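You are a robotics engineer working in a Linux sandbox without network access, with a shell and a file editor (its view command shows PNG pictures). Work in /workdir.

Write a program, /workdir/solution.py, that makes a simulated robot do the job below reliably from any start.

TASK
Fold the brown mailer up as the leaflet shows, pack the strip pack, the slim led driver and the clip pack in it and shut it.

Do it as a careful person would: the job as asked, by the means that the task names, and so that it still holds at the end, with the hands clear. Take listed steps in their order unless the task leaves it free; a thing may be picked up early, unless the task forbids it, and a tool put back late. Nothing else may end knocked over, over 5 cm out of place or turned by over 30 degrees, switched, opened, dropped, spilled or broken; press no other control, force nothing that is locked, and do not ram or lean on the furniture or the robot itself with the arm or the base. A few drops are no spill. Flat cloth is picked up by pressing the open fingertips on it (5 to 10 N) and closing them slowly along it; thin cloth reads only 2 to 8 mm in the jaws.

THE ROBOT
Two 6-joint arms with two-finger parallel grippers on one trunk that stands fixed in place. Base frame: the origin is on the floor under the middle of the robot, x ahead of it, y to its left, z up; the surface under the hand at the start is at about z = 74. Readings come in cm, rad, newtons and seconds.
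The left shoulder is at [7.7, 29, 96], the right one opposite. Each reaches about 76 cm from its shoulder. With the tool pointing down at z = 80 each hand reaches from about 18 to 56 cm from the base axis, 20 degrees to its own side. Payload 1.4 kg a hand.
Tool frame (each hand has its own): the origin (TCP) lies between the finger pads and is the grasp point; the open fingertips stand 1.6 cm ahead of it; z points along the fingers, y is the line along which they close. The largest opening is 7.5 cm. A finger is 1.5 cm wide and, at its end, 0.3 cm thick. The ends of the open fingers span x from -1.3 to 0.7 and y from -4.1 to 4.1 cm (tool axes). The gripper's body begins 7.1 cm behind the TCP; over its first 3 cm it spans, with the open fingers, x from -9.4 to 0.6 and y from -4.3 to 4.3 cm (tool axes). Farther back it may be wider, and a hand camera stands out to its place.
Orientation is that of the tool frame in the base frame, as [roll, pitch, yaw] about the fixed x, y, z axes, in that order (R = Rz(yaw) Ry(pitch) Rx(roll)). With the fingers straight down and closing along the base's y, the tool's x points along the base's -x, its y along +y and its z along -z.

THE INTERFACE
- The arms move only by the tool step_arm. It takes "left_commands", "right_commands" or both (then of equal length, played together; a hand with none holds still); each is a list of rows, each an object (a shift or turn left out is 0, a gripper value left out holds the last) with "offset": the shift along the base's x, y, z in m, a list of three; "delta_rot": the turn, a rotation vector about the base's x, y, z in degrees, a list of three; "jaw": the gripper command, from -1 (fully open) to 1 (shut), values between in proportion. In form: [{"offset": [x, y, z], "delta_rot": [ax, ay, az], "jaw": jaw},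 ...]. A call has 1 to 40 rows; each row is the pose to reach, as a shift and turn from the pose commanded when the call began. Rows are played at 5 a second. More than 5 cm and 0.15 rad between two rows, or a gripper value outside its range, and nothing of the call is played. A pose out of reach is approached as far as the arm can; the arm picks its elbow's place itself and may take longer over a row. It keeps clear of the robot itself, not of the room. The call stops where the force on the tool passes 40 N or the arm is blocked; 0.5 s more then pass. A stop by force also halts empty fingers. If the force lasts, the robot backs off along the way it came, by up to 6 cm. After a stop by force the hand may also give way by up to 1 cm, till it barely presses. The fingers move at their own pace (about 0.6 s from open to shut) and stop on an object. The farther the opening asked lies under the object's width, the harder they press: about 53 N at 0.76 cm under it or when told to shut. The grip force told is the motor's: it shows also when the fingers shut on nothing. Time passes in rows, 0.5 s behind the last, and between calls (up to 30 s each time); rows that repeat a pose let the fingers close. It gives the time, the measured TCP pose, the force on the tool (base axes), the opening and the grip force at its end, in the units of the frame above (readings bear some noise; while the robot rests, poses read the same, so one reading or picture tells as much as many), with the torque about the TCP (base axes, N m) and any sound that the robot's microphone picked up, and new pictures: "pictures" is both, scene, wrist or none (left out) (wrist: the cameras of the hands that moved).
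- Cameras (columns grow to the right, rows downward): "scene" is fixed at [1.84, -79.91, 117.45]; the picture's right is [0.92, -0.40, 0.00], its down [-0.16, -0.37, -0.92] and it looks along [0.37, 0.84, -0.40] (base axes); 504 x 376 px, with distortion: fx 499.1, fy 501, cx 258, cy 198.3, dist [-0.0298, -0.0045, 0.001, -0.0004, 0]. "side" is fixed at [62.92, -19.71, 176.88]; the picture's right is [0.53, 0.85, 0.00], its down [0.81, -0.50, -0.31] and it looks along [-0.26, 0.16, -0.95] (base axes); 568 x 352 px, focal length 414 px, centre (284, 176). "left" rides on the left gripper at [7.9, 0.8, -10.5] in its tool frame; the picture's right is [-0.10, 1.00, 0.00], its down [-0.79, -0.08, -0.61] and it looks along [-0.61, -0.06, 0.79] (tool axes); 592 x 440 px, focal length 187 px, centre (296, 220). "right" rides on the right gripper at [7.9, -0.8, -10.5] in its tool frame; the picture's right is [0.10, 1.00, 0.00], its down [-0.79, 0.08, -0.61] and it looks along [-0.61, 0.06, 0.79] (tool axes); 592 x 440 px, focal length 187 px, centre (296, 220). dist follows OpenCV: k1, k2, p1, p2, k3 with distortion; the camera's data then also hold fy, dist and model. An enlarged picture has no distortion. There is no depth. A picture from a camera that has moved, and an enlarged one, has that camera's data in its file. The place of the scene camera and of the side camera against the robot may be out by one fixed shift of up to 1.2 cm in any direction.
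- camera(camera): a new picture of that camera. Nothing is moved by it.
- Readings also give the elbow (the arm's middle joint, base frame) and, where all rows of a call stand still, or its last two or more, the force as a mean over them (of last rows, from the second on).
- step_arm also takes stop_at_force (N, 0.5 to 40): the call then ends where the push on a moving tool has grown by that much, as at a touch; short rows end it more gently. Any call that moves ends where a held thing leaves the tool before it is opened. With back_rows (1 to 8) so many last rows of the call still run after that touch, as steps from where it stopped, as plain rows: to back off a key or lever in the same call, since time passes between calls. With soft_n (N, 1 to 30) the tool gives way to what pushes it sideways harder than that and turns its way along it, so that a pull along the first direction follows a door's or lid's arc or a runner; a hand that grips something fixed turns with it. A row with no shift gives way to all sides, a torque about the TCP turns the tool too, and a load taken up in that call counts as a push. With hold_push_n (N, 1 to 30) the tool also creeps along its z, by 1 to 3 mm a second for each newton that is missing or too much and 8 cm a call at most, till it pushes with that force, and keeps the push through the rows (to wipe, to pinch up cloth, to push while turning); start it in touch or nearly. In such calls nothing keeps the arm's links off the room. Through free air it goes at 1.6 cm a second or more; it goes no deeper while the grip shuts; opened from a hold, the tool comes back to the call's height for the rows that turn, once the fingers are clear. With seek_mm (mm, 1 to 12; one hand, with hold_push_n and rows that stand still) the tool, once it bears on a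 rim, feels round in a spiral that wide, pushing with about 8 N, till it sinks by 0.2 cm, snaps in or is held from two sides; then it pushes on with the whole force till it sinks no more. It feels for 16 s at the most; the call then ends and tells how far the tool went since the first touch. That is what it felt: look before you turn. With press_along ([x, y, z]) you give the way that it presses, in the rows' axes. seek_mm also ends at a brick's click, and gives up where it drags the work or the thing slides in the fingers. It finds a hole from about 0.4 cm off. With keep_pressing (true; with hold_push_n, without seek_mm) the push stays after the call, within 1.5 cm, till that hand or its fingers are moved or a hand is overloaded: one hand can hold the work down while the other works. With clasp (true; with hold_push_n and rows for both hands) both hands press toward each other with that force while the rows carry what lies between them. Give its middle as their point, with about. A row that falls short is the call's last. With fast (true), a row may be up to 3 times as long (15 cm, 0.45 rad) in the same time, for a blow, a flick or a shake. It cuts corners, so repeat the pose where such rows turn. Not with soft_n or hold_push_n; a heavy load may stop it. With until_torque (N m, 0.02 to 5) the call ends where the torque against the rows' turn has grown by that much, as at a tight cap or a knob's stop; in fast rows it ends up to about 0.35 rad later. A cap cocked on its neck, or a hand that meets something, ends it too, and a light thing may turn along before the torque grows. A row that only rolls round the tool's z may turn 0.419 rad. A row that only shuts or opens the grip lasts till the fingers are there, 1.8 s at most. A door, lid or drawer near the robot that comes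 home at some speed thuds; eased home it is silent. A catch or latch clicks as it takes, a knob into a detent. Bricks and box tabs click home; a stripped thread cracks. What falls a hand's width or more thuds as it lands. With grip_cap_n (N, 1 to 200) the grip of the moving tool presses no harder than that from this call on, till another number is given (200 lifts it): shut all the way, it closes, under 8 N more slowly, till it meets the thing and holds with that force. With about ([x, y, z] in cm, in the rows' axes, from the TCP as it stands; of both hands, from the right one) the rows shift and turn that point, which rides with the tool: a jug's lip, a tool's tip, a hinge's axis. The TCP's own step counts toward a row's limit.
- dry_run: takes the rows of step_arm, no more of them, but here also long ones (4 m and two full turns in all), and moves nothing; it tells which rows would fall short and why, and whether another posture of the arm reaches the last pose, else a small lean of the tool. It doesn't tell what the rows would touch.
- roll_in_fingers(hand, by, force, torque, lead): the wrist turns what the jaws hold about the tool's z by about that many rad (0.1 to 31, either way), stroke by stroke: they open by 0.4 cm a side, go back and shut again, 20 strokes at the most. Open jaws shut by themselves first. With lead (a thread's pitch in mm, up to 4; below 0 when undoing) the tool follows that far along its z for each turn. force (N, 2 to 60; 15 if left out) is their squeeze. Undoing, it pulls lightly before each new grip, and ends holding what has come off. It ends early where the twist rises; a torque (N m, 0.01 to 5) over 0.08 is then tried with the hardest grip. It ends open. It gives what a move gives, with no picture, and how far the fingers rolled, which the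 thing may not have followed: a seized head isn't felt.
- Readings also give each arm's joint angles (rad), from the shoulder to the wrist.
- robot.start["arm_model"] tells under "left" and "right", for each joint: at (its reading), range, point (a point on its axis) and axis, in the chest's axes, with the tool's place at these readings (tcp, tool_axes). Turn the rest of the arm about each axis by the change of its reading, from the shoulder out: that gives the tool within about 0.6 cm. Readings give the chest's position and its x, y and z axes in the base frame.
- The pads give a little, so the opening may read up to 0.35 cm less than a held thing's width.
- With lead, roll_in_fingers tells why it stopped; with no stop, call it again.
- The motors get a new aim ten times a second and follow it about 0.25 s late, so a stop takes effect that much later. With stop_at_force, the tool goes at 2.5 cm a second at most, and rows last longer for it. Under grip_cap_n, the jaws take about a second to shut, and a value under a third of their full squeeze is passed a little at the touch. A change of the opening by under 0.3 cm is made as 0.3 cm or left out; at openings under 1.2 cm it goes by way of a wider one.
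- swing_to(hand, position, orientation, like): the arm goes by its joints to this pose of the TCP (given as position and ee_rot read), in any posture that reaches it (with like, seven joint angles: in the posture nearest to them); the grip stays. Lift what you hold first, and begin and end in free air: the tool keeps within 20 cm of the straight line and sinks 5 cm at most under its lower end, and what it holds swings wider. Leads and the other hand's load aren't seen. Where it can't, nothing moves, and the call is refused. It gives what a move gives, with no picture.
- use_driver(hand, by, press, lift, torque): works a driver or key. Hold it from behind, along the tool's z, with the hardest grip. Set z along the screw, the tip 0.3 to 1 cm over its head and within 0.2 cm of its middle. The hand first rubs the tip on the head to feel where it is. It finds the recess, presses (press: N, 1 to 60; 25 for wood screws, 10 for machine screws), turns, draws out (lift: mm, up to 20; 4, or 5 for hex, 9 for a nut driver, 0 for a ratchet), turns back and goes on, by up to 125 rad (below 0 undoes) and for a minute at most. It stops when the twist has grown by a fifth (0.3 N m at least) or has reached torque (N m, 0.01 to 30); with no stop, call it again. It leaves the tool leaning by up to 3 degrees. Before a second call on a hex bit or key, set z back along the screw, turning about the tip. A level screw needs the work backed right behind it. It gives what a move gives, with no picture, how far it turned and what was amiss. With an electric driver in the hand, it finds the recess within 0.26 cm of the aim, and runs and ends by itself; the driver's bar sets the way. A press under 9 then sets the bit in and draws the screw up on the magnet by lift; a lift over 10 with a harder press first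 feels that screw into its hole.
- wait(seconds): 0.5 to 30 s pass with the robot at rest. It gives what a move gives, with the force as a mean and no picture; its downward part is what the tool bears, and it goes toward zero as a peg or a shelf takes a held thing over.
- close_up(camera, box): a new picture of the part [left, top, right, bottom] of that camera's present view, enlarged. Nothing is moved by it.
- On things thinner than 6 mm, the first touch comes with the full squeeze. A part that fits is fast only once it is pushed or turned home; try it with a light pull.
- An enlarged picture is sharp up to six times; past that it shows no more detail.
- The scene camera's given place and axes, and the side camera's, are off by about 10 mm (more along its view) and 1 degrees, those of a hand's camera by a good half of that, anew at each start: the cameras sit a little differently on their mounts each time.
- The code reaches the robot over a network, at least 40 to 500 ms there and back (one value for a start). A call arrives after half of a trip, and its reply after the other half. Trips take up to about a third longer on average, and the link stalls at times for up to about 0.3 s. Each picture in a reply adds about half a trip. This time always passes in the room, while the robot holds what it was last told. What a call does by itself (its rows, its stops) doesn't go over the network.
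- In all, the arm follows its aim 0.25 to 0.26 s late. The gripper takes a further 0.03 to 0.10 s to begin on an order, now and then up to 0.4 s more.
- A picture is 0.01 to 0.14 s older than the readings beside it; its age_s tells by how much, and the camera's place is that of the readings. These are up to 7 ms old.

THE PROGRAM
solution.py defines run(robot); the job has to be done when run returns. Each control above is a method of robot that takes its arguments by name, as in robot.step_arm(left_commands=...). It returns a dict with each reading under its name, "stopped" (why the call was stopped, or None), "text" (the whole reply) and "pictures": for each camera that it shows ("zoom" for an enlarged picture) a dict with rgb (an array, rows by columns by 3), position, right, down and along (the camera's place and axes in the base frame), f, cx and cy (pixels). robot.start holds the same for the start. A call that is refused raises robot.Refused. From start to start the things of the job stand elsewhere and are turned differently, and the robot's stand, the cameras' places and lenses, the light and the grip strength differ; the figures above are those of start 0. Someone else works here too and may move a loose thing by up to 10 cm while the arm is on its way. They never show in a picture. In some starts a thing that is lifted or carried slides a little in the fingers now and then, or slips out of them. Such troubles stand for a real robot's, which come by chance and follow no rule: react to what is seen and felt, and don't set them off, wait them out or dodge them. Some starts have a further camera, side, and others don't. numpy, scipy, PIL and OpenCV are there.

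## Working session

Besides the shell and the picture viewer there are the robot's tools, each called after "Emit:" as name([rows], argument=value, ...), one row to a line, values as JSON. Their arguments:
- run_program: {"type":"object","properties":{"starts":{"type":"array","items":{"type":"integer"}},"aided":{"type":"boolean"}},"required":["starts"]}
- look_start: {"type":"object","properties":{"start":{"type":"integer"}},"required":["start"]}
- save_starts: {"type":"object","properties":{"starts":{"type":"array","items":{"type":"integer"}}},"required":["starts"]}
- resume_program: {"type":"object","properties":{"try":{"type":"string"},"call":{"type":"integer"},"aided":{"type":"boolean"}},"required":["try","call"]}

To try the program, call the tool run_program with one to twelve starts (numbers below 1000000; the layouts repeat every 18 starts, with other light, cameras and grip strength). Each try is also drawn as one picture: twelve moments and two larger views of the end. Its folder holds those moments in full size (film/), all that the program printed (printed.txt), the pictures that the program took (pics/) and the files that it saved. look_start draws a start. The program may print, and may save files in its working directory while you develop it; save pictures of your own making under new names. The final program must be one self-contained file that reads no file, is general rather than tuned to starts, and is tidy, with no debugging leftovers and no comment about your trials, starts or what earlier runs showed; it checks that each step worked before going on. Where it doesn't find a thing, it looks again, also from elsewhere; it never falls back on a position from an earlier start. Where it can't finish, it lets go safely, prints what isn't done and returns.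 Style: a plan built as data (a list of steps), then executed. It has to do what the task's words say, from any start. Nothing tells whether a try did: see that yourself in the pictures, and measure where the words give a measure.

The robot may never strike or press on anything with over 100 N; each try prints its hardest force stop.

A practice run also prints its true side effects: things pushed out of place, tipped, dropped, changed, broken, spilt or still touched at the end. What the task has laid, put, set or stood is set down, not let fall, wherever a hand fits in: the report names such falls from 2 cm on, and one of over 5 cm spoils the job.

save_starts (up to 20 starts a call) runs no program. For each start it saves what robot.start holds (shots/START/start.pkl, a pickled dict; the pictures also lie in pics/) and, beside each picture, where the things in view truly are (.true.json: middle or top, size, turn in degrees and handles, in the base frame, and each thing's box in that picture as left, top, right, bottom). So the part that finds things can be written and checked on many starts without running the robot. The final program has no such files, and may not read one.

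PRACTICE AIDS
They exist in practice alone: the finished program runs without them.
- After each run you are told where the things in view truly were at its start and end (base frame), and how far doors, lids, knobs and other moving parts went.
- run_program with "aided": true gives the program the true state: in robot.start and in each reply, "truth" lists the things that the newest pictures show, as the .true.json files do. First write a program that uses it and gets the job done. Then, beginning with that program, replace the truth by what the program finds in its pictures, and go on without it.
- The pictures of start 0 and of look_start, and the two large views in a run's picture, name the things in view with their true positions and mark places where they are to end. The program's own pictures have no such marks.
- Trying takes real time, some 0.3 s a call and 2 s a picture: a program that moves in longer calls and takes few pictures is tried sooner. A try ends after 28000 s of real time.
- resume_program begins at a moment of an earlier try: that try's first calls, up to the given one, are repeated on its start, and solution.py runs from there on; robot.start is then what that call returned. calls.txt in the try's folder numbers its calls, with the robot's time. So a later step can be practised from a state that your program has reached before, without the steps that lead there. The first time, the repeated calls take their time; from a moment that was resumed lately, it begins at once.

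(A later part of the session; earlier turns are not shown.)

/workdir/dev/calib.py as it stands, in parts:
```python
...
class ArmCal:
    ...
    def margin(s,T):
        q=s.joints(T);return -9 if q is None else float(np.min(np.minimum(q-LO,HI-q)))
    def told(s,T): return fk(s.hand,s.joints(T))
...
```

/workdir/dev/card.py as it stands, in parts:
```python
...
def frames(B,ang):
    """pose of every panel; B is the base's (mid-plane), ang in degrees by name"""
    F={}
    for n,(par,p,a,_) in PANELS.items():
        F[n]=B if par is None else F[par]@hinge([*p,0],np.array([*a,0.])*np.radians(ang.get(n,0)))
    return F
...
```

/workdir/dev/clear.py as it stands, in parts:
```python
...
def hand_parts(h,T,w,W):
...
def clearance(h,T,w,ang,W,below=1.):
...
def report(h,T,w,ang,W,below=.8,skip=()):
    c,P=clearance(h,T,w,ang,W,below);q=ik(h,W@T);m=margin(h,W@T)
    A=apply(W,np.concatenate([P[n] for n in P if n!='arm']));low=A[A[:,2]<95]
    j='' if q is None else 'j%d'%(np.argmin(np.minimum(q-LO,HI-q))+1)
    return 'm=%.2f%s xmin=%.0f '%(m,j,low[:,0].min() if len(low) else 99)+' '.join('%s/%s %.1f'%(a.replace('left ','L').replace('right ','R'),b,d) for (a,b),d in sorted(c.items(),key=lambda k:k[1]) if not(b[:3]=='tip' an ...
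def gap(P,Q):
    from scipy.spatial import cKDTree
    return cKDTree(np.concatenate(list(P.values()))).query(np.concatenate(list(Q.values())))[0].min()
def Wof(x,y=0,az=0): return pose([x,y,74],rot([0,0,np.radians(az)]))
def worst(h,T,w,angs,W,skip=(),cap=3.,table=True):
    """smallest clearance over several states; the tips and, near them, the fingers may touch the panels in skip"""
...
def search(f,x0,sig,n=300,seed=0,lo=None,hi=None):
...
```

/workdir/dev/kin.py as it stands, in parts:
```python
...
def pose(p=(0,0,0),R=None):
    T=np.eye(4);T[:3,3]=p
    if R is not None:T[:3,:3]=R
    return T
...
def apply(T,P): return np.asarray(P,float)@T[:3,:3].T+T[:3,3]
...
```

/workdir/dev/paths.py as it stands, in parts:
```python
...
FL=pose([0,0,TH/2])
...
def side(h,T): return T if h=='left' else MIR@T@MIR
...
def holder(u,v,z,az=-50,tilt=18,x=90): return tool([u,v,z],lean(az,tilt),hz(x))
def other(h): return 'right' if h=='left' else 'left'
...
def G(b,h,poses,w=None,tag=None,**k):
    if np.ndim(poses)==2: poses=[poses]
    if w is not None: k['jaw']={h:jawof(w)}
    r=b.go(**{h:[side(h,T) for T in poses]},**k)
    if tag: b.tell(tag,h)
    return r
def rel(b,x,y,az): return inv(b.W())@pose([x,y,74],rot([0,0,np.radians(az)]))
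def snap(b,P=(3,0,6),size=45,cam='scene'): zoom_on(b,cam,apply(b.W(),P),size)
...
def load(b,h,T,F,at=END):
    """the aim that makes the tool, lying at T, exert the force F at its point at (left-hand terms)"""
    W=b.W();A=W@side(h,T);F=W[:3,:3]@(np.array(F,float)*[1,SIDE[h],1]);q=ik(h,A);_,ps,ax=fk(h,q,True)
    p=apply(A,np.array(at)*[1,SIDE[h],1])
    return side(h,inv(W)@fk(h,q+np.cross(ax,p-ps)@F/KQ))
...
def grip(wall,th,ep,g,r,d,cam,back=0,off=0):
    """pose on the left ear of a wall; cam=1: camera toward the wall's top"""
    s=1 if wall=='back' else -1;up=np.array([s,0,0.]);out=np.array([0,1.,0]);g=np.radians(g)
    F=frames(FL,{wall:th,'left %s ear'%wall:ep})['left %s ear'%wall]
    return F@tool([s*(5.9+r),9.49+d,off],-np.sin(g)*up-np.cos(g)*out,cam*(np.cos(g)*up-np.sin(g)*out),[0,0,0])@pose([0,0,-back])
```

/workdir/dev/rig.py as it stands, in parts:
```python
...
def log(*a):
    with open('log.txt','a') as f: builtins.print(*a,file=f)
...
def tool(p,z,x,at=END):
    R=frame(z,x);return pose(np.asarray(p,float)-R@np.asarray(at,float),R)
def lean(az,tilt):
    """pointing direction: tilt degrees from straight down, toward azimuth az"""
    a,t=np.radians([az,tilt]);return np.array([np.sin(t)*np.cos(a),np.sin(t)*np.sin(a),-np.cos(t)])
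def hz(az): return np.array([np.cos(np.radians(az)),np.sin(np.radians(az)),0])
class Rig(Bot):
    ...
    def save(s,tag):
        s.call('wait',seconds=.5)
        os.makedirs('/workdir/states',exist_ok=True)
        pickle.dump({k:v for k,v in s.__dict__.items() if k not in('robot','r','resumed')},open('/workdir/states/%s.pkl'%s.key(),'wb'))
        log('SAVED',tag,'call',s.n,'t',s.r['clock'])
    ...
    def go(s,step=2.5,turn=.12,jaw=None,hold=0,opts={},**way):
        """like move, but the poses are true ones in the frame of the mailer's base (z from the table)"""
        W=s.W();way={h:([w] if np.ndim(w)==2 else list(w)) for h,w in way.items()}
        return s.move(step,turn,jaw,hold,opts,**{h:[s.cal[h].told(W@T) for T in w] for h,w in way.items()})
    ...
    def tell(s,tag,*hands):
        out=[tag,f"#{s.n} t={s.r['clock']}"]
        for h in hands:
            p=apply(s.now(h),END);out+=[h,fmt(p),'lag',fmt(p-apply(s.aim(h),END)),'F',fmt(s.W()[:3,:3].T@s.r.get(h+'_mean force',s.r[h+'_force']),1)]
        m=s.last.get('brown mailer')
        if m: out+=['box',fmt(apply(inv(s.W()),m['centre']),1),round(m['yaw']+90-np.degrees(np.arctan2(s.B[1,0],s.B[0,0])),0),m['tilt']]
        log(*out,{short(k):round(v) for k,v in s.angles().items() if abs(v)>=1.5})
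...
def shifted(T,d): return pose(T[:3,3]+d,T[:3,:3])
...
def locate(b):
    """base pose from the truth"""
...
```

```bash
cd /workdir && ./L; ./P zoom 2 1
```

```text
/workdir/runs/040_start2/
state off by [0.0, 0.0, 0.0, 0.0, -0.03, 0.01, 0.02]
resumed /workdir/states/135.1_40.07_18.75_89.84_47.58_-0.15_76.13.pkl
box at [46.62, 0.12] -0.9
table -0.06 5.9
caught #60 t=143.5 left [-9.64, 12.77, 0.53] lag [-0.39, 1.7, -0.35] F [-3.1, 4.7, -0.2] box [-0.0, -0.0, 0.1] -0.0 0 {'back': 77, 'Rbe': -3}
lifted #61 t=145.4 left [-9.56, 12.76, 1.59] lag [-0.59, 1.45, -0.73] F [2.4, 3.1, -1.5] box [-0.0, -0.0, 0.1] -0.0 0 {'Lfe': 10, 'back': 77, 'Rbe': -3}
top #62 t=148.6 left [-9.78, 11.08, 5.44] lag [-0.17, 0.23, -0.25] F [0.9, 1.5, 2.3] box [-0.0, -0.0, 0.1] -0.0 0 {'Lfe': 53, 'back': 77, 'Rbe': -3}
in #63 t=150.9 left [-9.19, 9.03, 1.69] lag [-0.06, 0.39, -0.28] F [-0.1, 2.3, 2.4] box [0.1, -0.0, 0.1] -0.0 0 {'Lfe': 46, 'back': 77, 'Rbe': -3}
grip #64 t=153.0 left [-9.13, 10.03, 0.98] lag [0.01, -0.03, 0.12] F [-1.6, -0.0, 4.6] box [0.1, -0.0, 0.1] -0.0 0 {'Lfe': 51, 'back': 76, 'front': 3, 'Rbe': -3}
0.22
raise #65 t=157.4 left [-5.83, 10.45, 3.44] lag [0.07, 0.04, 0.07] F [-4.2, 1.1, 5.7] box [0.2, -0.0, 0.1] -0.0 0 {'back': 76, 'front': 88, 'Rbe': -3}
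box at [46.78, 0.14] -1.0
in #68 t=163.9 right [-5.91, -10.53, 3.79] lag [-0.01, 0.01, 0.12] F [-1.4, -1.0, 2.1] box [0.1, -0.0, 0.2] 0.0 0 {'front': 88, 'Rbe': -3}
grip #69 t=165.6 right [-5.78, -10.55, 3.71] lag [0.12, -0.01, 0.05] F [-0.7, -0.3, 1.3] box [0.0, -0.0, 0.2] 0.0 0 {'front': 89, 'Rbe': -3}
0.22
free #71 t=173.7 left [-4.54, 17.39, 12.49] lag [-0.03, 0.04, -0.18] F [3.7, 1.4, -0.1] box [0.1, 0.1, 0.3] 0.0 1 {'Lfe': 10, 'front': 88, 'Rbe': -3}
in #72 t=176.2 left [-5.74, 10.52, 3.6] lag [-0.02, -0.01, -0.07] F [3.4, 0.4, -1.8] box [0.1, 0.1, 0.3] 0.0 1 {'Lfe': 10, 'front': 88, 'Rbe': -3}
grip #73 t=177.8 left [-5.8, 10.56, 3.55] lag [0.1, 0.02, -0.11] F [2.9, 0.7, -0.2] box [0.1, 0.1, 0.3] 0.0 1 {'front': 88, 'Rbe': -3}
0.19
SAVED both front call 74 t 179.0
wall 110 #77 t=181.5 left [-4.92, 10.53, 3.58] lag [0.11, 0.05, -0.0] F [3.5, 0.2, -1.2] right [-4.87, -10.22, 3.82] lag [0.16, 0.26, 0.25] F [1.3, -0.6, 0.2] box [0.2, 0.1, 0.3] -1.0 2 {'Lfe': -20, 'Rfe': -18, 'front': 107, 'Rbe': -3}
wall 130 #78 t=183.2 left [-4.02, 10.23, 3.45] lag [0.13, -0.07, 0.17] F [-4.1, 0.8, 1.8] right [-3.67, -10.1, 3.62] lag [0.48, 0.2, 0.34] F [-2.1, -1.6, 2.5] box [0.4, -0.0, 0.4] 0.0 2 {'Lfe': -40, 'Rfe': -39, 'Rbe': -3, 'front': 126}
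wall 150 #79 t=184.7 left [-3.21, 10.02, 2.77] lag [0.07, -0.08, 0.13] F [-3.9, 0.5, 1.9] right [-2.87, -9.91, 2.83] lag [0.41, 0.19, 0.18] F [-4.1, -1.0, 0.0] box [0.4, -0.0, 0.3] 0.0 1 {'Lfe': -54, 'Rfe': -54, 'Rbe': -3, 'front': 147}
wall 158 #80 t=186.3 left [-2.98, 9.94, 2.57] lag [-0.01, -0.07, 0.27] F [-4.4, 1.7, 2.5] right [-2.58, -9.86, 2.54] lag [0.39, 0.16, 0.23] F [-3.4, -1.6, 3.1] box [0.4, -0.0, 0.3] 0.0 2 {'Lfe': -59, 'Rfe': -59, 'Rbe': -3, 'front': 155}
wall 130 #81 t=188.2 left [-4.2, 10.37, 3.05] lag [-0.11, 0.02, -0.18] F [2.9, -1.6, -1.4] right [-3.86, -10.3, 3.23] lag [0.23, 0.05, 0.0] F [4.1, 1.8, -2.1] box [0.0, -0.0, 0.2] 0.0 0 {'Lfe': -36, 'Rfe': -35, 'Rbe': -3, 'front': 130}
wall 90 #82 t=190.7 left [-5.77, 10.75, 3.37] lag [0.13, 0.21, -0.3] F [1.5, -4.0, -1.5] right [-5.88, -10.59, 3.59] lag [0.02, -0.05, -0.08] F [-3.2, 3.1, 1.0] box [-0.1, -0.0, 0.2] -1.0 0 {'front': 90, 'Rbe': -3}
  !! out of range left -0.02 [41.78, 11.86, 78.73]
ABORT
at #82 t=190.7 left [-5.77, 10.75, 3.37] lag [0.13, 0.21, -0.3] F [1.5, -4.0, -1.5] right [-5.88, -10.59, 3.59] lag [0.02, -0.05, -0.08] F [-3.2, 3.1, 1.0] box [-0.1, -0.0, 0.2] -1.0 0 {'front': 90, 'Rbe': -3}
['107_zoom.png', '116_zoom.png']
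```

```bash
cd /workdir && cat >> dev/paths.py <<'E'
def earframe(wall,th,ep): return frames(FL,{wall:th,'left %s ear'%wall:ep})['left %s ear'%wall]
def sweep(wall,th,ep,az,tilt,x,rho=4.5,r=1.4,off=.35):
    s=1 if wall=='back' else -1;F=earframe(wall,th,ep)
    return tool(apply(F,[s*(5.9+r),9.49+rho,-off]),lean(az,tilt),hz(x)),F[:3,2]
E
cat > tmp/s2.py <<'E'
import sys;sys.path.insert(0,'/workdir/dev')
from paths import *
from clear import *
W=Wof(44)
wall=sys.argv[1]
for ep in (-25,20,60,100,135,162):
    A={'back':77,'front':80,'left %s ear'%wall:ep}
    if wall=='front': A['left back ear']=85
    else: A['left front ear']=-20
    x0=np.array([np.interp(ep,[0,160],[-90,-50]),32,-110]) if wall=='back' else np.array([np.interp(ep,[0,160],[-80,-100]),25,-80])
    def f(x):
        T,_=sweep(wall,A[wall],ep,*x,off=.6);m=margin('left',W@T)
        c=worst('left',T,0,[A],W,skip=('left %s ear'%wall,),cap=2.5) if m>-1 else (-9,'')
        P=hand_parts('left',T,0,W);cl,_=clearance('left',T,0,A,W,2.5)
        d=[(v,a+'/'+p) for (a,p),v in cl.items() if not(p[:3]=='tip') and not(a=='table' and p[:3]=='fin' and v>1.2) and not(a=='left %s ear'%wall and p[:3]=='fin' and v>.3)]
        c=min(d+[(2.5,'')])
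        return (min(c[0],m*8)-.003*np.abs(x-x0).sum(),c[1],round(m,2))
    print(ep,search(f,x0,[15,8,20],70))
E
python3 tmp/s2.py back & python3 tmp/s2.py front > tmp/o2; wait; cat tmp/o2
```

```text
-25 ([-88.5, 33.3, -108.2], (np.float64(-0.12395052466277308), 'left back ear/fin+', 0.78))
20 ([-122.2, 37.7, -75.3], (np.float64(0.9872707428138046), 'left wing/cam', 0.16))
60 ([-102.3, 36.2, -97.3], (np.float64(2.3674234698755803), '', 0.54))
100 ([-65.0, 32.0, -110.0], (np.float64(2.5), '', 0.62))
135 ([-54.0, 37.3, -104.7], (np.float64(2.461294709876769), '', 0.46))
162 ([-19.7, 37.4, -103.9], (np.float64(1.7428838001622085), 'back/fin-', 0.31))
-25 ([-81.6, 26.1, -80.8], (np.float64(-0.1338252383209226), 'left front ear/fin-', 0.12))
20 ([-54.4, 34.3, -89.8], (np.float64(2.35859087126578), '', 0.35))
60 ([-77.4, 33.4, -90.6], (np.float64(2.412671344042963), '', 0.36))
100 ([-86.6, 25.2, -91.7], (np.float64(1.916990789545389), 'left back ear/fin-', 0.26))
135 ([-92.7, 27.6, -95.6], (np.float64(1.762508090678655), 'left back ear/fin-', 0.27))
162 ([-108.9, 23.4, -98.3], (np.float64(1.296760460120481), 'left wing/j5', 0.26))
```

```bash
cd /workdir && cat >> dev/paths.py <<'E'
SWEEP={'back':([-30,20,60,100,135,165],[[-90,38,200,2.4],[-90,38,215,2.2],[-88,36,242,1.6],[-65,33,250,1.4],[-48,36,255,1.4],[-22,37,255,1.4]]),
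       'front':([-30,20,60,100,135,165],[[-70,34,240,2.2],[-70,34,240,2.0],[-80,32,250,1.6],[-86,27,255,1.4],[-92,27,255,1.4],[-100,25,255,1.4]])}
def swept(wall,th,ep,off=.35,rho=4.5):
    e,v=SWEEP[wall];az,tilt,x,r=[np.interp(ep,e,c) for c in np.transpose(v)];return sweep(wall,th,ep,az,tilt,x,rho,r,off)
E
cat > tmp/s2.py <<'E'
import sys;sys.path.insert(0,'/workdir/dev')
from paths import *
from clear import *
W=Wof(44)
H=side('right',holder(0,4,.3,az=-70,tilt=24,x=100))
print('holder',report('right',H,0,{'back':77,'front':80},W,1.5))
PH=hand_parts('right',H,0,W)
for wall in('back','front'):
  for ep in (-30,0,30,60,90,120,145,165):
    A={'back':77,'front':80,'left %s ear'%wall:ep}
    if wall=='front': A['left back ear']=85
    else: A['left front ear']=-20
    T,_=swept(wall,A[wall],ep,.5)
    cl,P=clearance('left',T,0,A,W,1.2)
    print(wall,ep,'m%.2f'%margin('left',W@T),'gap%.1f'%gap(P,PH),[(a[-9:],p,round(v,1)) for (a,p),v in cl.items() if p[:3]!='tip' and not(a=='left %s ear'%wall and p[:3]=='fin')])
E
python3 tmp/s2.py | sed 's/np.float64//g'
```

```text
holder m=1.20j4 xmin=38 table/tip+ 0.1 table/tip- 0.1 table/fin+ 0.9 table/fin- 0.9 front/rail 1.5
back -30 m0.58 gap14.9 []
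back 0 m0.69 gap15.0 [('left wing', 'rail', (1.2))]
back 30 m0.82 gap14.1 []
back 60 m0.91 gap12.1 []
back 90 m0.70 gap8.1 []
back 120 m0.52 gap4.7 []
back 145 m0.41 gap1.7 []
back 165 m0.34 gap0.2 []
front -30 m0.65 gap13.1 []
front 0 m0.75 gap13.6 []
front 30 m0.88 gap13.2 []
front 60 m0.73 gap10.7 []
front 90 m0.58 gap7.5 []
front 120 m0.48 gap5.5 []
front 145 m0.43 gap4.5 []
front 165 m0.39 gap3.8 [('front', 'fin+', (0.8))]
```

```bash
cd /workdir && cat > tmp/s3.py <<'E'
import sys;sys.path.insert(0,'/workdir/dev')
from paths import *
from clear import *
W=Wof(44)
PS=[hand_parts('left',swept(w,78,ep,.5)[0],0,W) for w in('back','front') for ep in(145,165)]
A=[{'back':80,'front':82,'right back ear':e,'right front ear':e} for e in(-15,85)]
for w in(0,3):
  for a in((-1,5.5,-45,22,170),(-1,5,-35,20,180),(0,5,-30,25,180),(0,5,-50,28,160),(0,6.5,-70,20,100)):
    H=side('right',holder(a[0],a[1],.3,*a[2:]));PH=hand_parts('right',H,w,W)
    c={}
    for x in A: c.update(clearance('right',H,w,x,W,2)[0])
    print(w,a,'m%.2f'%margin('right',W@H),[round(float(gap(P,PH)),1) for P in PS],[(k[-9:],p,round(float(v),1)) for (k,p),v in c.items() if k!='table'])
E
python3 tmp/s3.py
```

```text
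0 (-1, 5.5, -45, 22, 170) m1.27 [7.0, 3.3, 9.5, 8.6] [('back', 'fin-', 1.8), ('lid', 'fin+', 1.2), ('lid', 'fin-', 0.7), ('lid', 'rail', 1.2), ('lid', 'j5', 1.7), ('tuck', 'j5', 1.5), ('ight wing', 'fin-', 0.7), ('ight wing', 'rail', 0.8), ('front ear', 'fin-', -0.1), ('front ear', 'rail', 0.3), (' back ear', 'fin-', 1.0), (' back ear', 'rail', 1.9)]
0 (-1, 5, -35, 20, 180) m1.23 [6.0, 2.4, 8.8, 7.9] [('back', 'fin-', 2.0), ('lid', 'fin+', 1.2), ('lid', 'fin-', 1.1), ('lid', 'rail', 1.6), ('lid', 'j5', 1.9), ('tuck', 'j5', 1.7), ('ight wing', 'fin-', 1.1), ('ight wing', 'rail', 1.5), ('front ear', 'fin-', 0.7), ('front ear', 'rail', 0.2), (' back ear', 'fin-', 1.0)]
0 (0, 5, -30, 25, 180) m1.22 [6.3, 2.7, 9.0, 8.3] [('lid', 'fin+', 1.2), ('lid', 'fin-', 1.1), ('lid', 'rail', 1.7), ('ight wing', 'fin+', 1.8), ('ight wing', 'fin-', 1.1), ('ight wing', 'rail', 1.6), ('front ear', 'fin-', 0.6), ('front ear', 'rail', 0.2), (' back ear', 'fin-', 0.9)]
0 (0, 5, -50, 28, 160) m1.22 [7.5, 3.9, 9.7, 8.9] [('back', 'fin-', 1.7), ('lid', 'fin+', 1.1), ('lid', 'fin-', 0.2), ('lid', 'rail', 0.4), ('lid', 'j5', 1.9), ('tuck', 'j5', 1.6), ('ight wing', 'fin-', 0.8), ('ight wing', 'rail', -0.0), ('front ear', 'fin+', 1.8), ('front ear', 'fin-', -0.1), ('front ear', 'rail', 0.2), (' back ear', 'fin-', 0.9), (' back ear', 'rail', 1.4)]
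0 (0, 6.5, -70, 20, 100) m1.12 [3.0, 0.6, 5.7, 4.9] [('front', 'rail', 1.5), ('lid', 'j5', 1.6), ('tuck', 'j5', 1.3), ('front ear', 'rail', 0.8), ('front ear', 'fin+', 0.7), ('front ear', 'fin-', 0.9), (' back ear', 'fin-', 0.4), (' back ear', 'rail', 1.1)]
3 (-1, 5.5, -45, 22, 170) m1.27 [7.0, 3.3, 9.5, 8.6] [('back', 'fin-', 1.5), ('lid', 'fin+', 1.5), ('lid', 'fin-', 0.7), ('lid', 'rail', 1.2), ('lid', 'j5', 1.7), ('tuck', 'j5', 1.5), (' back ear', 'fin-', -0.1), ('ight wing', 'fin-', 0.4), ('ight wing', 'rail', 0.8), ('front ear', 'fin-', -0.1), ('front ear', 'rail', 0.3), (' back ear', 'rail', 1.9)]
3 (-1, 5, -35, 20, 180) m1.23 [6.0, 2.4, 8.8, 7.9] [('back', 'fin-', 1.9), ('lid', 'fin+', 1.3), ('lid', 'fin-', 1.1), ('lid', 'rail', 1.6), ('lid', 'j5', 1.9), ('tuck', 'j5', 1.7), ('ight wing', 'fin-', 1.1), ('ight wing', 'rail', 1.5), ('front ear', 'fin-', -0.1), ('front ear', 'rail', 0.2), (' back ear', 'fin-', -0.1)]
3 (0, 5, -30, 25, 180) m1.22 [6.3, 2.7, 9.0, 8.3] [('lid', 'fin+', 1.2), ('lid', 'fin-', 1.1), ('lid', 'rail', 1.7), ('ight wing', 'fin-', 1.0), ('ight wing', 'rail', 1.6), ('front ear', 'fin-', -0.1), ('front ear', 'rail', 0.2), (' back ear', 'fin-', -0.1)]
3 (0, 5, -50, 28, 160) m1.22 [7.5, 3.9, 9.5, 8.9] [('back', 'fin-', 1.1), ('lid', 'fin+', 1.7), ('lid', 'fin-', -0.1), ('lid', 'rail', 0.4), ('lid', 'j5', 1.9), ('tuck', 'j5', 1.6), (' back ear', 'fin-', -0.1), ('ight wing', 'fin-', -0.1), ('ight wing', 'rail', -0.0), ('front ear', 'fin-', -0.1), ('front ear', 'rail', 0.2), (' back ear', 'rail', 1.4)]
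3 (0, 6.5, -70, 20, 100) m1.12 [3.0, 0.6, 5.7, 4.9] [('front', 'fin+', 1.8), ('front', 'rail', 1.5), ('lid', 'j5', 1.6), ('tuck', 'j5', 1.3), ('front ear', 'fin+', 0.7), ('front ear', 'rail', 0.8), ('front ear', 'fin-', 1.8), (' back ear', 'fin-', -0.1), (' back ear', 'rail', 1.1)]
```

```bash
cd /workdir && cat >> dev/paths.py <<'E'
def clamp(back=0,v=4.6,r=4.2,g=28,th=90):
    """grip on the front wall from above, camera outward"""
    g=np.radians(g);F=frames(FL,{'front':th})['front'];up=np.array([-1.,0,0]);out=np.array([0,1.,0])
    return F@tool([-5.9-r,v,0],-np.cos(g)*up-np.sin(g)*out,np.cos(g)*out-np.sin(g)*up,[0,0,0])@pose([0,0,-back])
def fold_ear(b,h,wall,th,ep0,top=165):
    def L(ep):
        T,n=swept(wall,th,ep);return load(b,h,T,n*max(0,.8+.024*ep))
    S=swept(wall,th,ep0-18)[0]
    G(b,h,[shifted(S,[0,7,6]),shifted(S,[0,3,.5])],0,step=3)
    G(b,h,[S]+[L(e) for e in np.arange(ep0,100,15)],0,wall+' ear half',step=1.3)
    G(b,h,[L(e) for e in np.linspace(110,top,5)],0,wall+' ear top',step=1.2,hold=2)
    G(b,h,[swept(wall,th,e)[0] for e in (140,115,90,65)]+[shifted(swept(wall,th,65)[0],[0,3,6])],0,wall+' ear off',step=2)
E
cat > tmp/s3.py <<'E'
import sys;sys.path.insert(0,'/workdir/dev')
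from paths import *
from clear import *
W=Wof(44)
PS=[hand_parts('left',swept(w,78+12*(w=='front'),ep,.5)[0],0,W) for w in('back','front') for ep in(145,165)]
A=[{'back':80,'front':90,'right back ear':e,'right front ear':e} for e in(-15,85)]
for w in(.3,3):
  for g in(20,28,36):
    H=side('right',clamp(g=g));PH=hand_parts('right',H,w,W)
    c={}
    for x in A: c.update(clearance('right',H,w,x,W,2)[0])
    print(w,g,'m%.2f'%margin('right',W@H),[round(float(gap(P,PH)),1) for P in PS],[(k[-9:],p,round(float(v),1)) for (k,p),v in c.items() if k!='front'])
E
python3 tmp/s3.py; tail -4 runs/040_start2/calls.txt | cut -c1-150
```

```text
0.3 20 m1.03 [0.2, 0.1, 2.2, 1.2] []
0.3 28 m1.13 [1.0, 0.1, 3.3, 2.2] []
0.3 36 m1.01 [2.1, 0.2, 4.2, 3.1] [('front ear', 'fin+', 1.8), ('front ear', 'fin-', 1.8)]
3 20 m1.03 [0.2, 0.1, 2.2, 1.2] []
3 28 m1.13 [1.2, 0.1, 3.3, 2.2] []
3 36 m1.01 [2.5, 0.2, 4.2, 3.2] [('front ear', 'fin-', 2.0)]
81 188.2 s step_arm
82 190.7 s step_arm
83 191.0 s camera
84 191.3 s close_up
```

```bash
cd /workdir && cat > tmp/s3.py <<'E'
import sys;sys.path.insert(0,'/workdir/dev')
from paths import *
from clear import *
W=Wof(44)
for v,g in((6,32),(6.5,38)):
  H=side('right',clamp(v=v,g=g));PH=hand_parts('right',H,.3,W)
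  c={}
  for e in(-15,85): c.update(clearance('right',H,3,{'back':80,'front':90,'right back ear':e,'right front ear':e},W,1.5)[0])
  print(v,g,[(k[-9:],p,round(float(x),1)) for (k,p),x in c.items() if k!='front'])
  for ep in(145,163):
    A={'back':78,'front':90,'left back ear':ep,'left front ear':-15}
    x0=np.array([-40,36,255.])
    def f(x):
        T,_=sweep('back',78,ep,*x,off=.45);m=margin('left',W@T)
        cl,P=clearance('left',T,0,A,W,2.5)
        d=[(v,a+'/'+p) for (a,p),v in cl.items() if not(p[:3]=='tip') and not(a=='table' and p[:3]=='fin' and v>1.2) and not(a=='left back ear' and p[:3]=='fin' and v>.25) and not (a=='back' and p[:3]=='fin' and v>1.)]
        c=min(d+[(2.5,'')]);gp=gap(P,PH)
        return (round(min(c[0],m*8,gp-1.5)-.003*np.abs(x-x0).sum(),2),c[1],round(m,2),round(gp,1))
    print('  ',ep,search(f,x0,[15,8,20],60))
E
python3 tmp/s3.py | sed 's/np.float64//g'
```

```text
6 32 [('front ear', 'fin-', 1.1)]
   145 ([-52.0, 33.2, 265.4], ((1.98), 'left wing/rail', 0.26, (4.0)))
   163 ([-41.4, 43.8, 256.4], ((1.59), 'front/rail', 0.41, (3.5)))
6.5 38 [('front ear', 'fin+', 1.4), ('front ear', 'fin-', 0.3)]
   145 ([-53.1, 34.8, 265.2], ((2.08), 'left wing/rail', 0.27, (5.7)))
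   163 ([-41.2, 37.3, 265.7], ((1.77), 'left wing/rail', 0.24, (3.8)))
```

```bash
cd /workdir && python3 - <<'E'
import re
s=open('dev/paths.py').read()
s=s.replace("[-48,36,255,1.4],[-22,37,255,1.4]","[-54,35,258,1.4],[-41,41,258,1.4]").replace("def clamp(back=0,v=4.6,r=4.2,g=28","def clamp(back=0,v=6,r=4.2,g=33")
open('dev/paths.py','w').write(s)
E
cat > solution.py <<'E'
import sys;sys.path.insert(0,'/workdir/dev')
from paths import *
@guarded
def run(b):
    h='left';o=other(h);s=SIDE[h]
    T=lambda th,ep,back=0:grip('front',th,ep,30,4.4,2.4,-1,back)
    b.cmd={k:b.cal[k].told(b.W()@side(k,T(90,0))) for k in SIDE}
    G(b,o,T(90,0),4,hold=2);G(b,o,[T(90,-5,6),shifted(T(90,-5,6),[0,-1,7]),clamp(7)],4,step=3)
    G(b,o,clamp(),4,'in',step=1.5);G(b,o,clamp(),0,'clamp',hold=2);log(b.r[o+'_width'])
    G(b,h,T(90,0),4,hold=2);G(b,h,[T(90,-5,6),shifted(T(90,-5,6),[0,3,7])],4,'free',step=3)
    G(b,o,load(b,o,clamp(),[0,0,-10]),0,'pressed',hold=1)
    locate(b);b.save('clamped')
    fold_ear(b,h,'back',76,0)
    snap(b,(0,4,5))
    fold_ear(b,h,'front',90,-20)
    b.tell('',o);snap(b,(0,4,5));b.save('left ears')
E
```

```text
(no output)
```

Emit:
resume_program(try="040_start2", call=82, aided=true)

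```text
start 2: the program crashed; ended at 205 s after 8 calls; force stops 0; side effects: mailer front is still touched; picture: runs/041_start2/film.png
truly, at the start (base frame, cm): brown mailer middle [36.3, 6.1, 74.1], turned -97.0 degrees; strip pack middle [26.1, -25.4, 74.8], turned -113.0 degrees; brown mailer inside top [36.7, 6.0, 74.3], turned -97.0 degrees; slim led driver middle [41.6, 39.9, 74.9], turned -89.0 degrees; clip pack middle [58.9, 34.8, 74.8], turned 174.0 degrees; brown mailer right front ear middle [25.9, -4.9, 74.1], turned to -0.0 degrees (shut 90.0, open 0.0); blue plug middle [26.3, 65.8, 74.7], turned -90.0 degrees; brown mailer right outer wall middle [34.8, -7.0, 74.1], turned to -0.0 degrees (shut 90.0, open 0.0); brown mailer right wall top middle [34.4, -10.7, 74.1], turned to 0.0 degrees (shut 90.0, open 0.0); brown mailer right inner wall middle [33.9, -14.3, 74.1], turned to 0.0 degrees (shut 90.0, open 0.0); brown mailer front wall middle [27.2, 7.1, 74.1], turned to 0.0 degrees (shut 90.0, open 0.0); blue test lead middle [40.7, 65.7, 74.3]; brown mailer right back ear middle [44.0, -7.0, 74.1], turned to 0.0 degrees (shut 90.0, open 0.0); brown mailer back wall middle [45.5, 5.0, 74.1], turned to -0.0 degrees (shut 90.0, open 0.0); brown mailer left front ear middle [28.7, 19.2, 74.1], turned to -0.0 degrees (shut 90.0, open 0.0); brown mailer right lid wing middle [53.3, -7.2, 74.1], turned to 0.0 degrees (shut 90.0, open 0.0)
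truly, at the end (base frame, cm): brown mailer middle [46.6, -0.1, 74.2], turned -92.0 degrees; strip pack middle [25.9, -26.6, 74.8], turned -119.0 degrees; brown mailer inside top [47.0, -0.1, 74.4], turned -92.0 degrees; slim led driver middle [41.6, 39.9, 74.9], turned -89.0 degrees; clip pack middle [58.9, 34.8, 74.8], turned 174.0 degrees; brown mailer right front ear middle [39.8, -11.9, 77.5], turned to -12.1 degrees (shut 90.0, open 0.0); brown mailer front wall middle [40.7, 0.1, 77.5], turned to 90.1 degrees (shut 90.0, open 0.0); brown mailer right outer wall middle [46.2, -13.3, 74.3], turned to 0.6 degrees (shut 90.0, open 0.0); brown mailer right wall top middle [46.1, -16.9, 74.4], turned to -0.0 degrees (shut 90.0, open 0.0); brown mailer left front ear middle [40.5, 12.2, 77.3], turned to -10.9 degrees (shut 90.0, open 0.0); brown mailer right back ear middle [53.3, -12.3, 77.3], turned to -3.0 degrees (shut 90.0, open 0.0); brown mailer back wall middle [53.5, -0.2, 77.4], turned to 72.8 degrees (shut 90.0, open 0.0); brown mailer left inner wall middle [47.2, 20.4, 74.2], turned to -0.0 degrees (shut 90.0, open 0.0); brown mailer right inner wall middle [46.0, -20.6, 74.5], turned to -0.0 degrees (shut 90.0, open 0.0); brown mailer left wall top middle [47.1, 16.8, 74.2], turned to -0.0 degrees (shut 90.0, open 0.0); brown mailer left outer wall middle [47.0, 13.1, 74.2], turned to 0.6 degrees (shut 90.0, open 0.0)
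truly, parts that move: brown mailer right front ear turns from 90 (shut) to 0 (open) degrees: -0 at the start, -58.7 to 0.7 on the way, -12.1 at the end; brown mailer right outer wall turns from 90 (shut) to 0 (open) degrees: -0 at the start, -0 to 0.7 on the way, 0.6 at the end; brown mailer right wall top turns from 90 (shut) to 0 (open) degrees: 0 at the start, 0 to 0 on the way, -0 at the end; brown mailer right inner wall turns from 90 (shut) to 0 (open) degrees: 0 at the start, 0 to 0 on the way, -0 at the end; brown mailer front wall turns from 90 (shut) to 0 (open) degrees: 0 at the start, 0 to 155.4 on the way, 90.1 at the end; brown mailer right back ear turns from 90 (shut) to 0 (open) degrees: 0 at the start, -3 to 0 on the way, -3 at the end; brown mailer back wall turns from 90 (shut) to 0 (open) degrees: -0 at the start, -0 to 77.1 on the way, 72.8 at the end; brown mailer left front ear turns from 90 (shut) to 0 (open) degrees: -0 at the start, -59.3 to 52.9 on the way, -10.9 at the end
Traceback (most recent call last):
  File "/workdir/dev/paths.py", line 32, in run
    try: f(b)
         ~^^^
  File "solution.py", line 13, in run
    fold_ear(b,h,'back',76,0)
    ~~~~~~~~^^^^^^^^^^^^^^^^^
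  File "/workdir/dev/paths.py", line 112, in fold_ear
    G(b,h,[shifted(S,[0,7,6]),shifted(S,[0,3,.5])],0,step=3)
    ~^^^^^^^^^^^^^^^^^^^^^^^^^^^^^^^^^^^^^^^^^^^^^^^^^^^^^^^
  File "/workdir/dev/paths.py", line 24, in G
    r=b.go(**{h:[side(h,T) for T in poses]},**k)
  File "/workdir/dev/rig.py", line 52, in go
    return s.move(step,turn,jaw,hold,opts,**{h:[s.cal[h].told(W@T) for T in w] for h,w in way.items()})
                                                ~~~~~~~~~~~~~^^^^^
  File "/workdir/dev/calib.py", line 33, in told
    def told(s,T): return fk(s.hand,s.joints(T))
                          ~~^^^^^^^^^^^^^^^^^^^^
  File "/workdir/dev/kin.py", line 31, in fk
    T=T@hinge(P[j],A[j]*(q[j]-Q0[j]))
                         ~^^^
TypeError: 'NoneType' object is not subscriptable
```

```bash
cd /workdir && ./L; ./P zoom 2 1
```

```text
/workdir/runs/041_start2/
state off by [-11.7, -0.02, -0.13, 0.15, 0.1, 0.14, 0.26]
resumed /workdir/states/179.0_40.92_12.13_78.91_40.33_-11.39_79.28.pkl
in #77 t=197.2 right [-6.0, -5.24, 3.02] lag [-0.1, -0.04, 0.07] F [-2.3, -0.4, 1.2] box [-0.1, -0.0, 0.3] -1.0 1 {'Rfe': -12, 'front': 89, 'Rbe': -3, 'back': 73}
clamp #78 t=198.7 right [-5.94, -5.24, 3.01] lag [-0.04, -0.05, 0.06] F [-2.5, -1.5, 1.0] box [-0.1, -0.0, 0.3] 0.0 1 {'Rfe': -12, 'front': 89, 'Rbe': -3, 'back': 73}
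0.22
free #80 t=202.1 left [-6.51, 18.72, 13.42] lag [-0.06, 0.01, -0.24] F [0.0, -0.6, -1.3] box [-0.1, -0.0, 0.3] 0.0 1 {'Rfe': -12, 'front': 89, 'Lfe': -11, 'Rbe': -3, 'back': 73}
pressed #81 t=203.3 right [-6.12, -5.45, 2.7] lag [0.66, 1.0, 0.76] F [-0.7, -0.1, 5.2] box [-0.2, -0.2, 0.2] -1.0 0 {'Rfe': -12, 'front': 90, 'Lfe': -11, 'Rbe': -3, 'back': 73}
box at [46.6, -0.06] -1.7
SAVED clamped call 82 t 204.5
[]Traceback (most recent call last):
  File "<string>", line 6, in <module>
    cv2.imwrite('/workdir/tmp/a.png',mont([cv2.imread(x) for x in f],2,1))
                                     ~~~~^^^^^^^^^^^^^^^^^^^^^^^^^^^^^^^^
  File "/workdir/tmp/mont.py", line 3, in mont
    h=max(i.shape[0] for i in ims);w=max(i.shape[1] for i in ims)
ValueError: max() iterable argument is empty
```

```bash
cd /workdir && cat >> dev/paths.py <<'E'
def carry(b,o,x,y,az,F=8):
    M=rel(b,x,y,az);b.go(**{o:[side(o,clamp()),M@side(o,clamp())]},step=1.5,hold=1);b.B=b.B@M
    G(b,o,load(b,o,clamp(),[0,0,-F]),0,'carried',hold=1)
E
tail -3 runs/041_start2/calls.txt; cat > solution.py <<'E'
import sys;sys.path.insert(0,'/workdir/dev')
from paths import *
@guarded
def run(b):
    h='left';o=other(h);s=SIDE[h];b.n=90
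    carry(b,o,40,0,0);locate(b)
    fold_ear(b,h,'back',73,0)
    snap(b,(0,4,5))
    fold_ear(b,h,'front',90,-11)
    b.tell('',o);snap(b,(0,4,5));b.save('left ears')
E
```

```text
88 202.1 s step_arm
89 203.3 s step_arm
90 204.5 s wait
```

Emit:
resume_program(try="041_start2", call=90, aided=true)

```text
start 2: the program ran to its end; ended at 237 s after 15 calls; force stops 0; side effects: mailer front is still touched; picture: runs/042_start2/film.png
truly, at the start (base frame, cm): brown mailer middle [36.3, 6.1, 74.1], turned -97.0 degrees; strip pack middle [26.1, -25.4, 74.8], turned -113.0 degrees; brown mailer inside top [36.7, 6.0, 74.3], turned -97.0 degrees; slim led driver middle [41.6, 39.9, 74.9], turned -89.0 degrees; clip pack middle [58.9, 34.8, 74.8], turned 174.0 degrees; brown mailer right front ear middle [25.9, -4.9, 74.1], turned to -0.0 degrees (shut 90.0, open 0.0); blue plug middle [26.3, 65.8, 74.7], turned -90.0 degrees; brown mailer right outer wall middle [34.8, -7.0, 74.1], turned to -0.0 degrees (shut 90.0, open 0.0); brown mailer right wall top middle [34.4, -10.7, 74.1], turned to 0.0 degrees (shut 90.0, open 0.0); brown mailer right inner wall middle [33.9, -14.3, 74.1], turned to 0.0 degrees (shut 90.0, open 0.0); brown mailer front wall middle [27.2, 7.1, 74.1], turned to 0.0 degrees (shut 90.0, open 0.0); blue test lead middle [40.7, 65.7, 74.3]; brown mailer right back ear middle [44.0, -7.0, 74.1], turned to 0.0 degrees (shut 90.0, open 0.0); brown mailer back wall middle [45.5, 5.0, 74.1], turned to -0.0 degrees (shut 90.0, open 0.0); brown mailer left front ear middle [28.7, 19.2, 74.1], turned to -0.0 degrees (shut 90.0, open 0.0); brown mailer right lid wing middle [53.3, -7.2, 74.1], turned to 0.0 degrees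 (shut 90.0, open 0.0)
truly, at the end (base frame, cm): brown mailer middle [39.2, -0.1, 74.1], turned -89.0 degrees; strip pack middle [25.9, -26.6, 74.8], turned -119.0 degrees; brown mailer inside top [39.6, -0.1, 74.3], turned -89.0 degrees; slim led driver middle [41.6, 39.9, 74.9], turned -89.0 degrees; clip pack middle [58.9, 34.8, 74.8], turned 174.0 degrees; brown mailer right front ear middle [32.9, -12.2, 77.4], turned to -12.1 degrees (shut 90.0, open 0.0); brown mailer front wall middle [33.3, -0.1, 77.5], turned to 91.2 degrees (shut 90.0, open 0.0); brown mailer left front ear middle [35.8, 9.3, 77.3], turned to 91.9 degrees (shut 90.0, open 0.0); brown mailer left wall top middle [38.9, 16.8, 74.2], turned to -0.0 degrees (shut 90.0, open 0.0); brown mailer left outer wall middle [39.0, 13.1, 74.2], turned to 0.5 degrees (shut 90.0, open 0.0); brown mailer left back ear middle [44.3, 9.6, 78.3], turned to 87.6 degrees (shut 90.0, open 0.0); brown mailer right outer wall middle [39.3, -13.3, 74.2], turned to 0.5 degrees (shut 90.0, open 0.0); brown mailer left inner wall middle [38.9, 20.4, 74.2], turned to -0.0 degrees (shut 90.0, open 0.0); brown mailer right wall top middle [39.4, -17.0, 74.2], turned to -0.0 degrees (shut 90.0, open 0.0); brown mailer left lid wing middle [51.2, 11.3, 84.9], turned to 0.0 degrees (shut 90.0, open 0.0); brown mailer right back ear middle [47.0, -12.1, 76.9], turned to -3.1 degrees (shut 90.0, open 0.0)
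truly, parts that move: brown mailer right front ear turns from 90 (shut) to 0 (open) degrees: -0 at the start, -12.1 to 0.1 on the way, -12.1 at the end; brown mailer right outer wall turns from 90 (shut) to 0 (open) degrees: -0 at the start, -0 to 0.7 on the way, 0.5 at the end; brown mailer right wall top turns from 90 (shut) to 0 (open) degrees: 0 at the start, 0 to 0 on the way, -0 at the end; brown mailer right inner wall turns from 90 (shut) to 0 (open) degrees: 0 at the start, 0 to 0 on the way, -0 at the end; brown mailer front wall turns from 90 (shut) to 0 (open) degrees: 0 at the start, 0 to 91.2 on the way, 91.2 at the end; brown mailer right back ear turns from 90 (shut) to 0 (open) degrees: 0 at the start, -3.1 to 0 on the way, -3.1 at the end; brown mailer back wall turns from 90 (shut) to 0 (open) degrees: -0 at the start, -0 to 74.1 on the way, 59.7 at the end; brown mailer left front ear turns from 90 (shut) to 0 (open) degrees: -0 at the start, -11 to 172 on the way, 91.9 at the end
```

```bash
cd /workdir && ./L; ./P zoom 2 1
```

```text
/workdir/runs/042_start2/
state off by [0.0, -0.01, 0.01, -0.01, -0.01, 0.01, 0.03]
resumed /workdir/states/204.5_40.38_20.46_88.67_40.08_-5.29_78.82.pkl
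carried #92 t=208.0 right [-6.09, -5.44, 2.69] lag [0.5, 0.81, 0.46] F [-0.5, 0.0, 1.9] box [-0.1, -0.1, 0.2] 0.0 0 {'Rfe': -12, 'front': 90, 'Rbe': -3, 'back': 72, 'Lfe': -11}
box at [39.9, -0.14] -0.5
back ear half #94 t=216.5 left [1.88, 9.47, 3.06] lag [-0.1, 0.13, -0.19] F [3.6, 0.7, -2.3] box [-0.2, 0.0, 0.2] 0.0 0 {'Lbe': 97, 'Rfe': -12, 'front': 90, 'Lfe': -11, 'back': 74}
back ear top #95 t=218.8 left [5.76, 5.35, 2.45] lag [-0.41, 0.01, -0.17] F [-1.1, 0.9, 2.2] box [-0.2, 0.0, 0.2] 0.0 0 {'Lbe': 168, 'Rfe': -12, 'front': 90, 'back': 57, 'Lfe': -11}
back ear off #96 t=221.8 left [2.57, 14.77, 8.59] lag [-0.03, 0.06, -0.2] F [0.6, -0.3, -1.4] box [-0.2, 0.0, 0.2] 0.0 0 {'Rfe': -12, 'front': 90, 'Lbe': 88, 'Lfe': -11, 'Rbe': -3}
front ear half #100 t=228.7 left [-1.31, 9.05, 1.98] lag [0.11, 0.08, -0.01] F [-3.1, 1.1, 2.3] box [-0.2, 0.0, 0.2] 0.0 0 {'Lfe': 102, 'Rfe': -12, 'front': 90, 'Lbe': 88, 'back': 59, 'Rbe': -3}
front ear top #101 t=231.9 left [-5.24, 5.25, 1.57] lag [0.91, 0.01, -0.08] F [6.0, 2.2, -1.1] box [-0.7, 0.0, 0.2] 1.0 0 {'Lfe': 172, 'Rfe': -12, 'front': 91, 'Lbe': 88, 'back': 60, 'Rbe': -3}
front ear off #102 t=234.8 left [-2.02, 14.68, 7.57] lag [-0.05, -0.03, -0.14] F [-0.1, -0.9, -2.0] box [-0.7, 0.0, 0.1] 1.0 0 {'Rfe': -12, 'front': 91, 'Lfe': 92, 'Lbe': 88, 'Rbe': -3}
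 #102 t=234.8 right [-6.43, -5.46, 2.6] lag [0.0, 0.7, 0.37] F [-0.8, -2.2, 4.2] box [-0.7, 0.0, 0.1] 1.0 0 {'Rfe': -12, 'front': 91, 'Lfe': 92, 'Lbe': 88, 'Rbe': -3}
SAVED left ears call 105 t 236.8
['135_zoom.png', '142_zoom.png']
```

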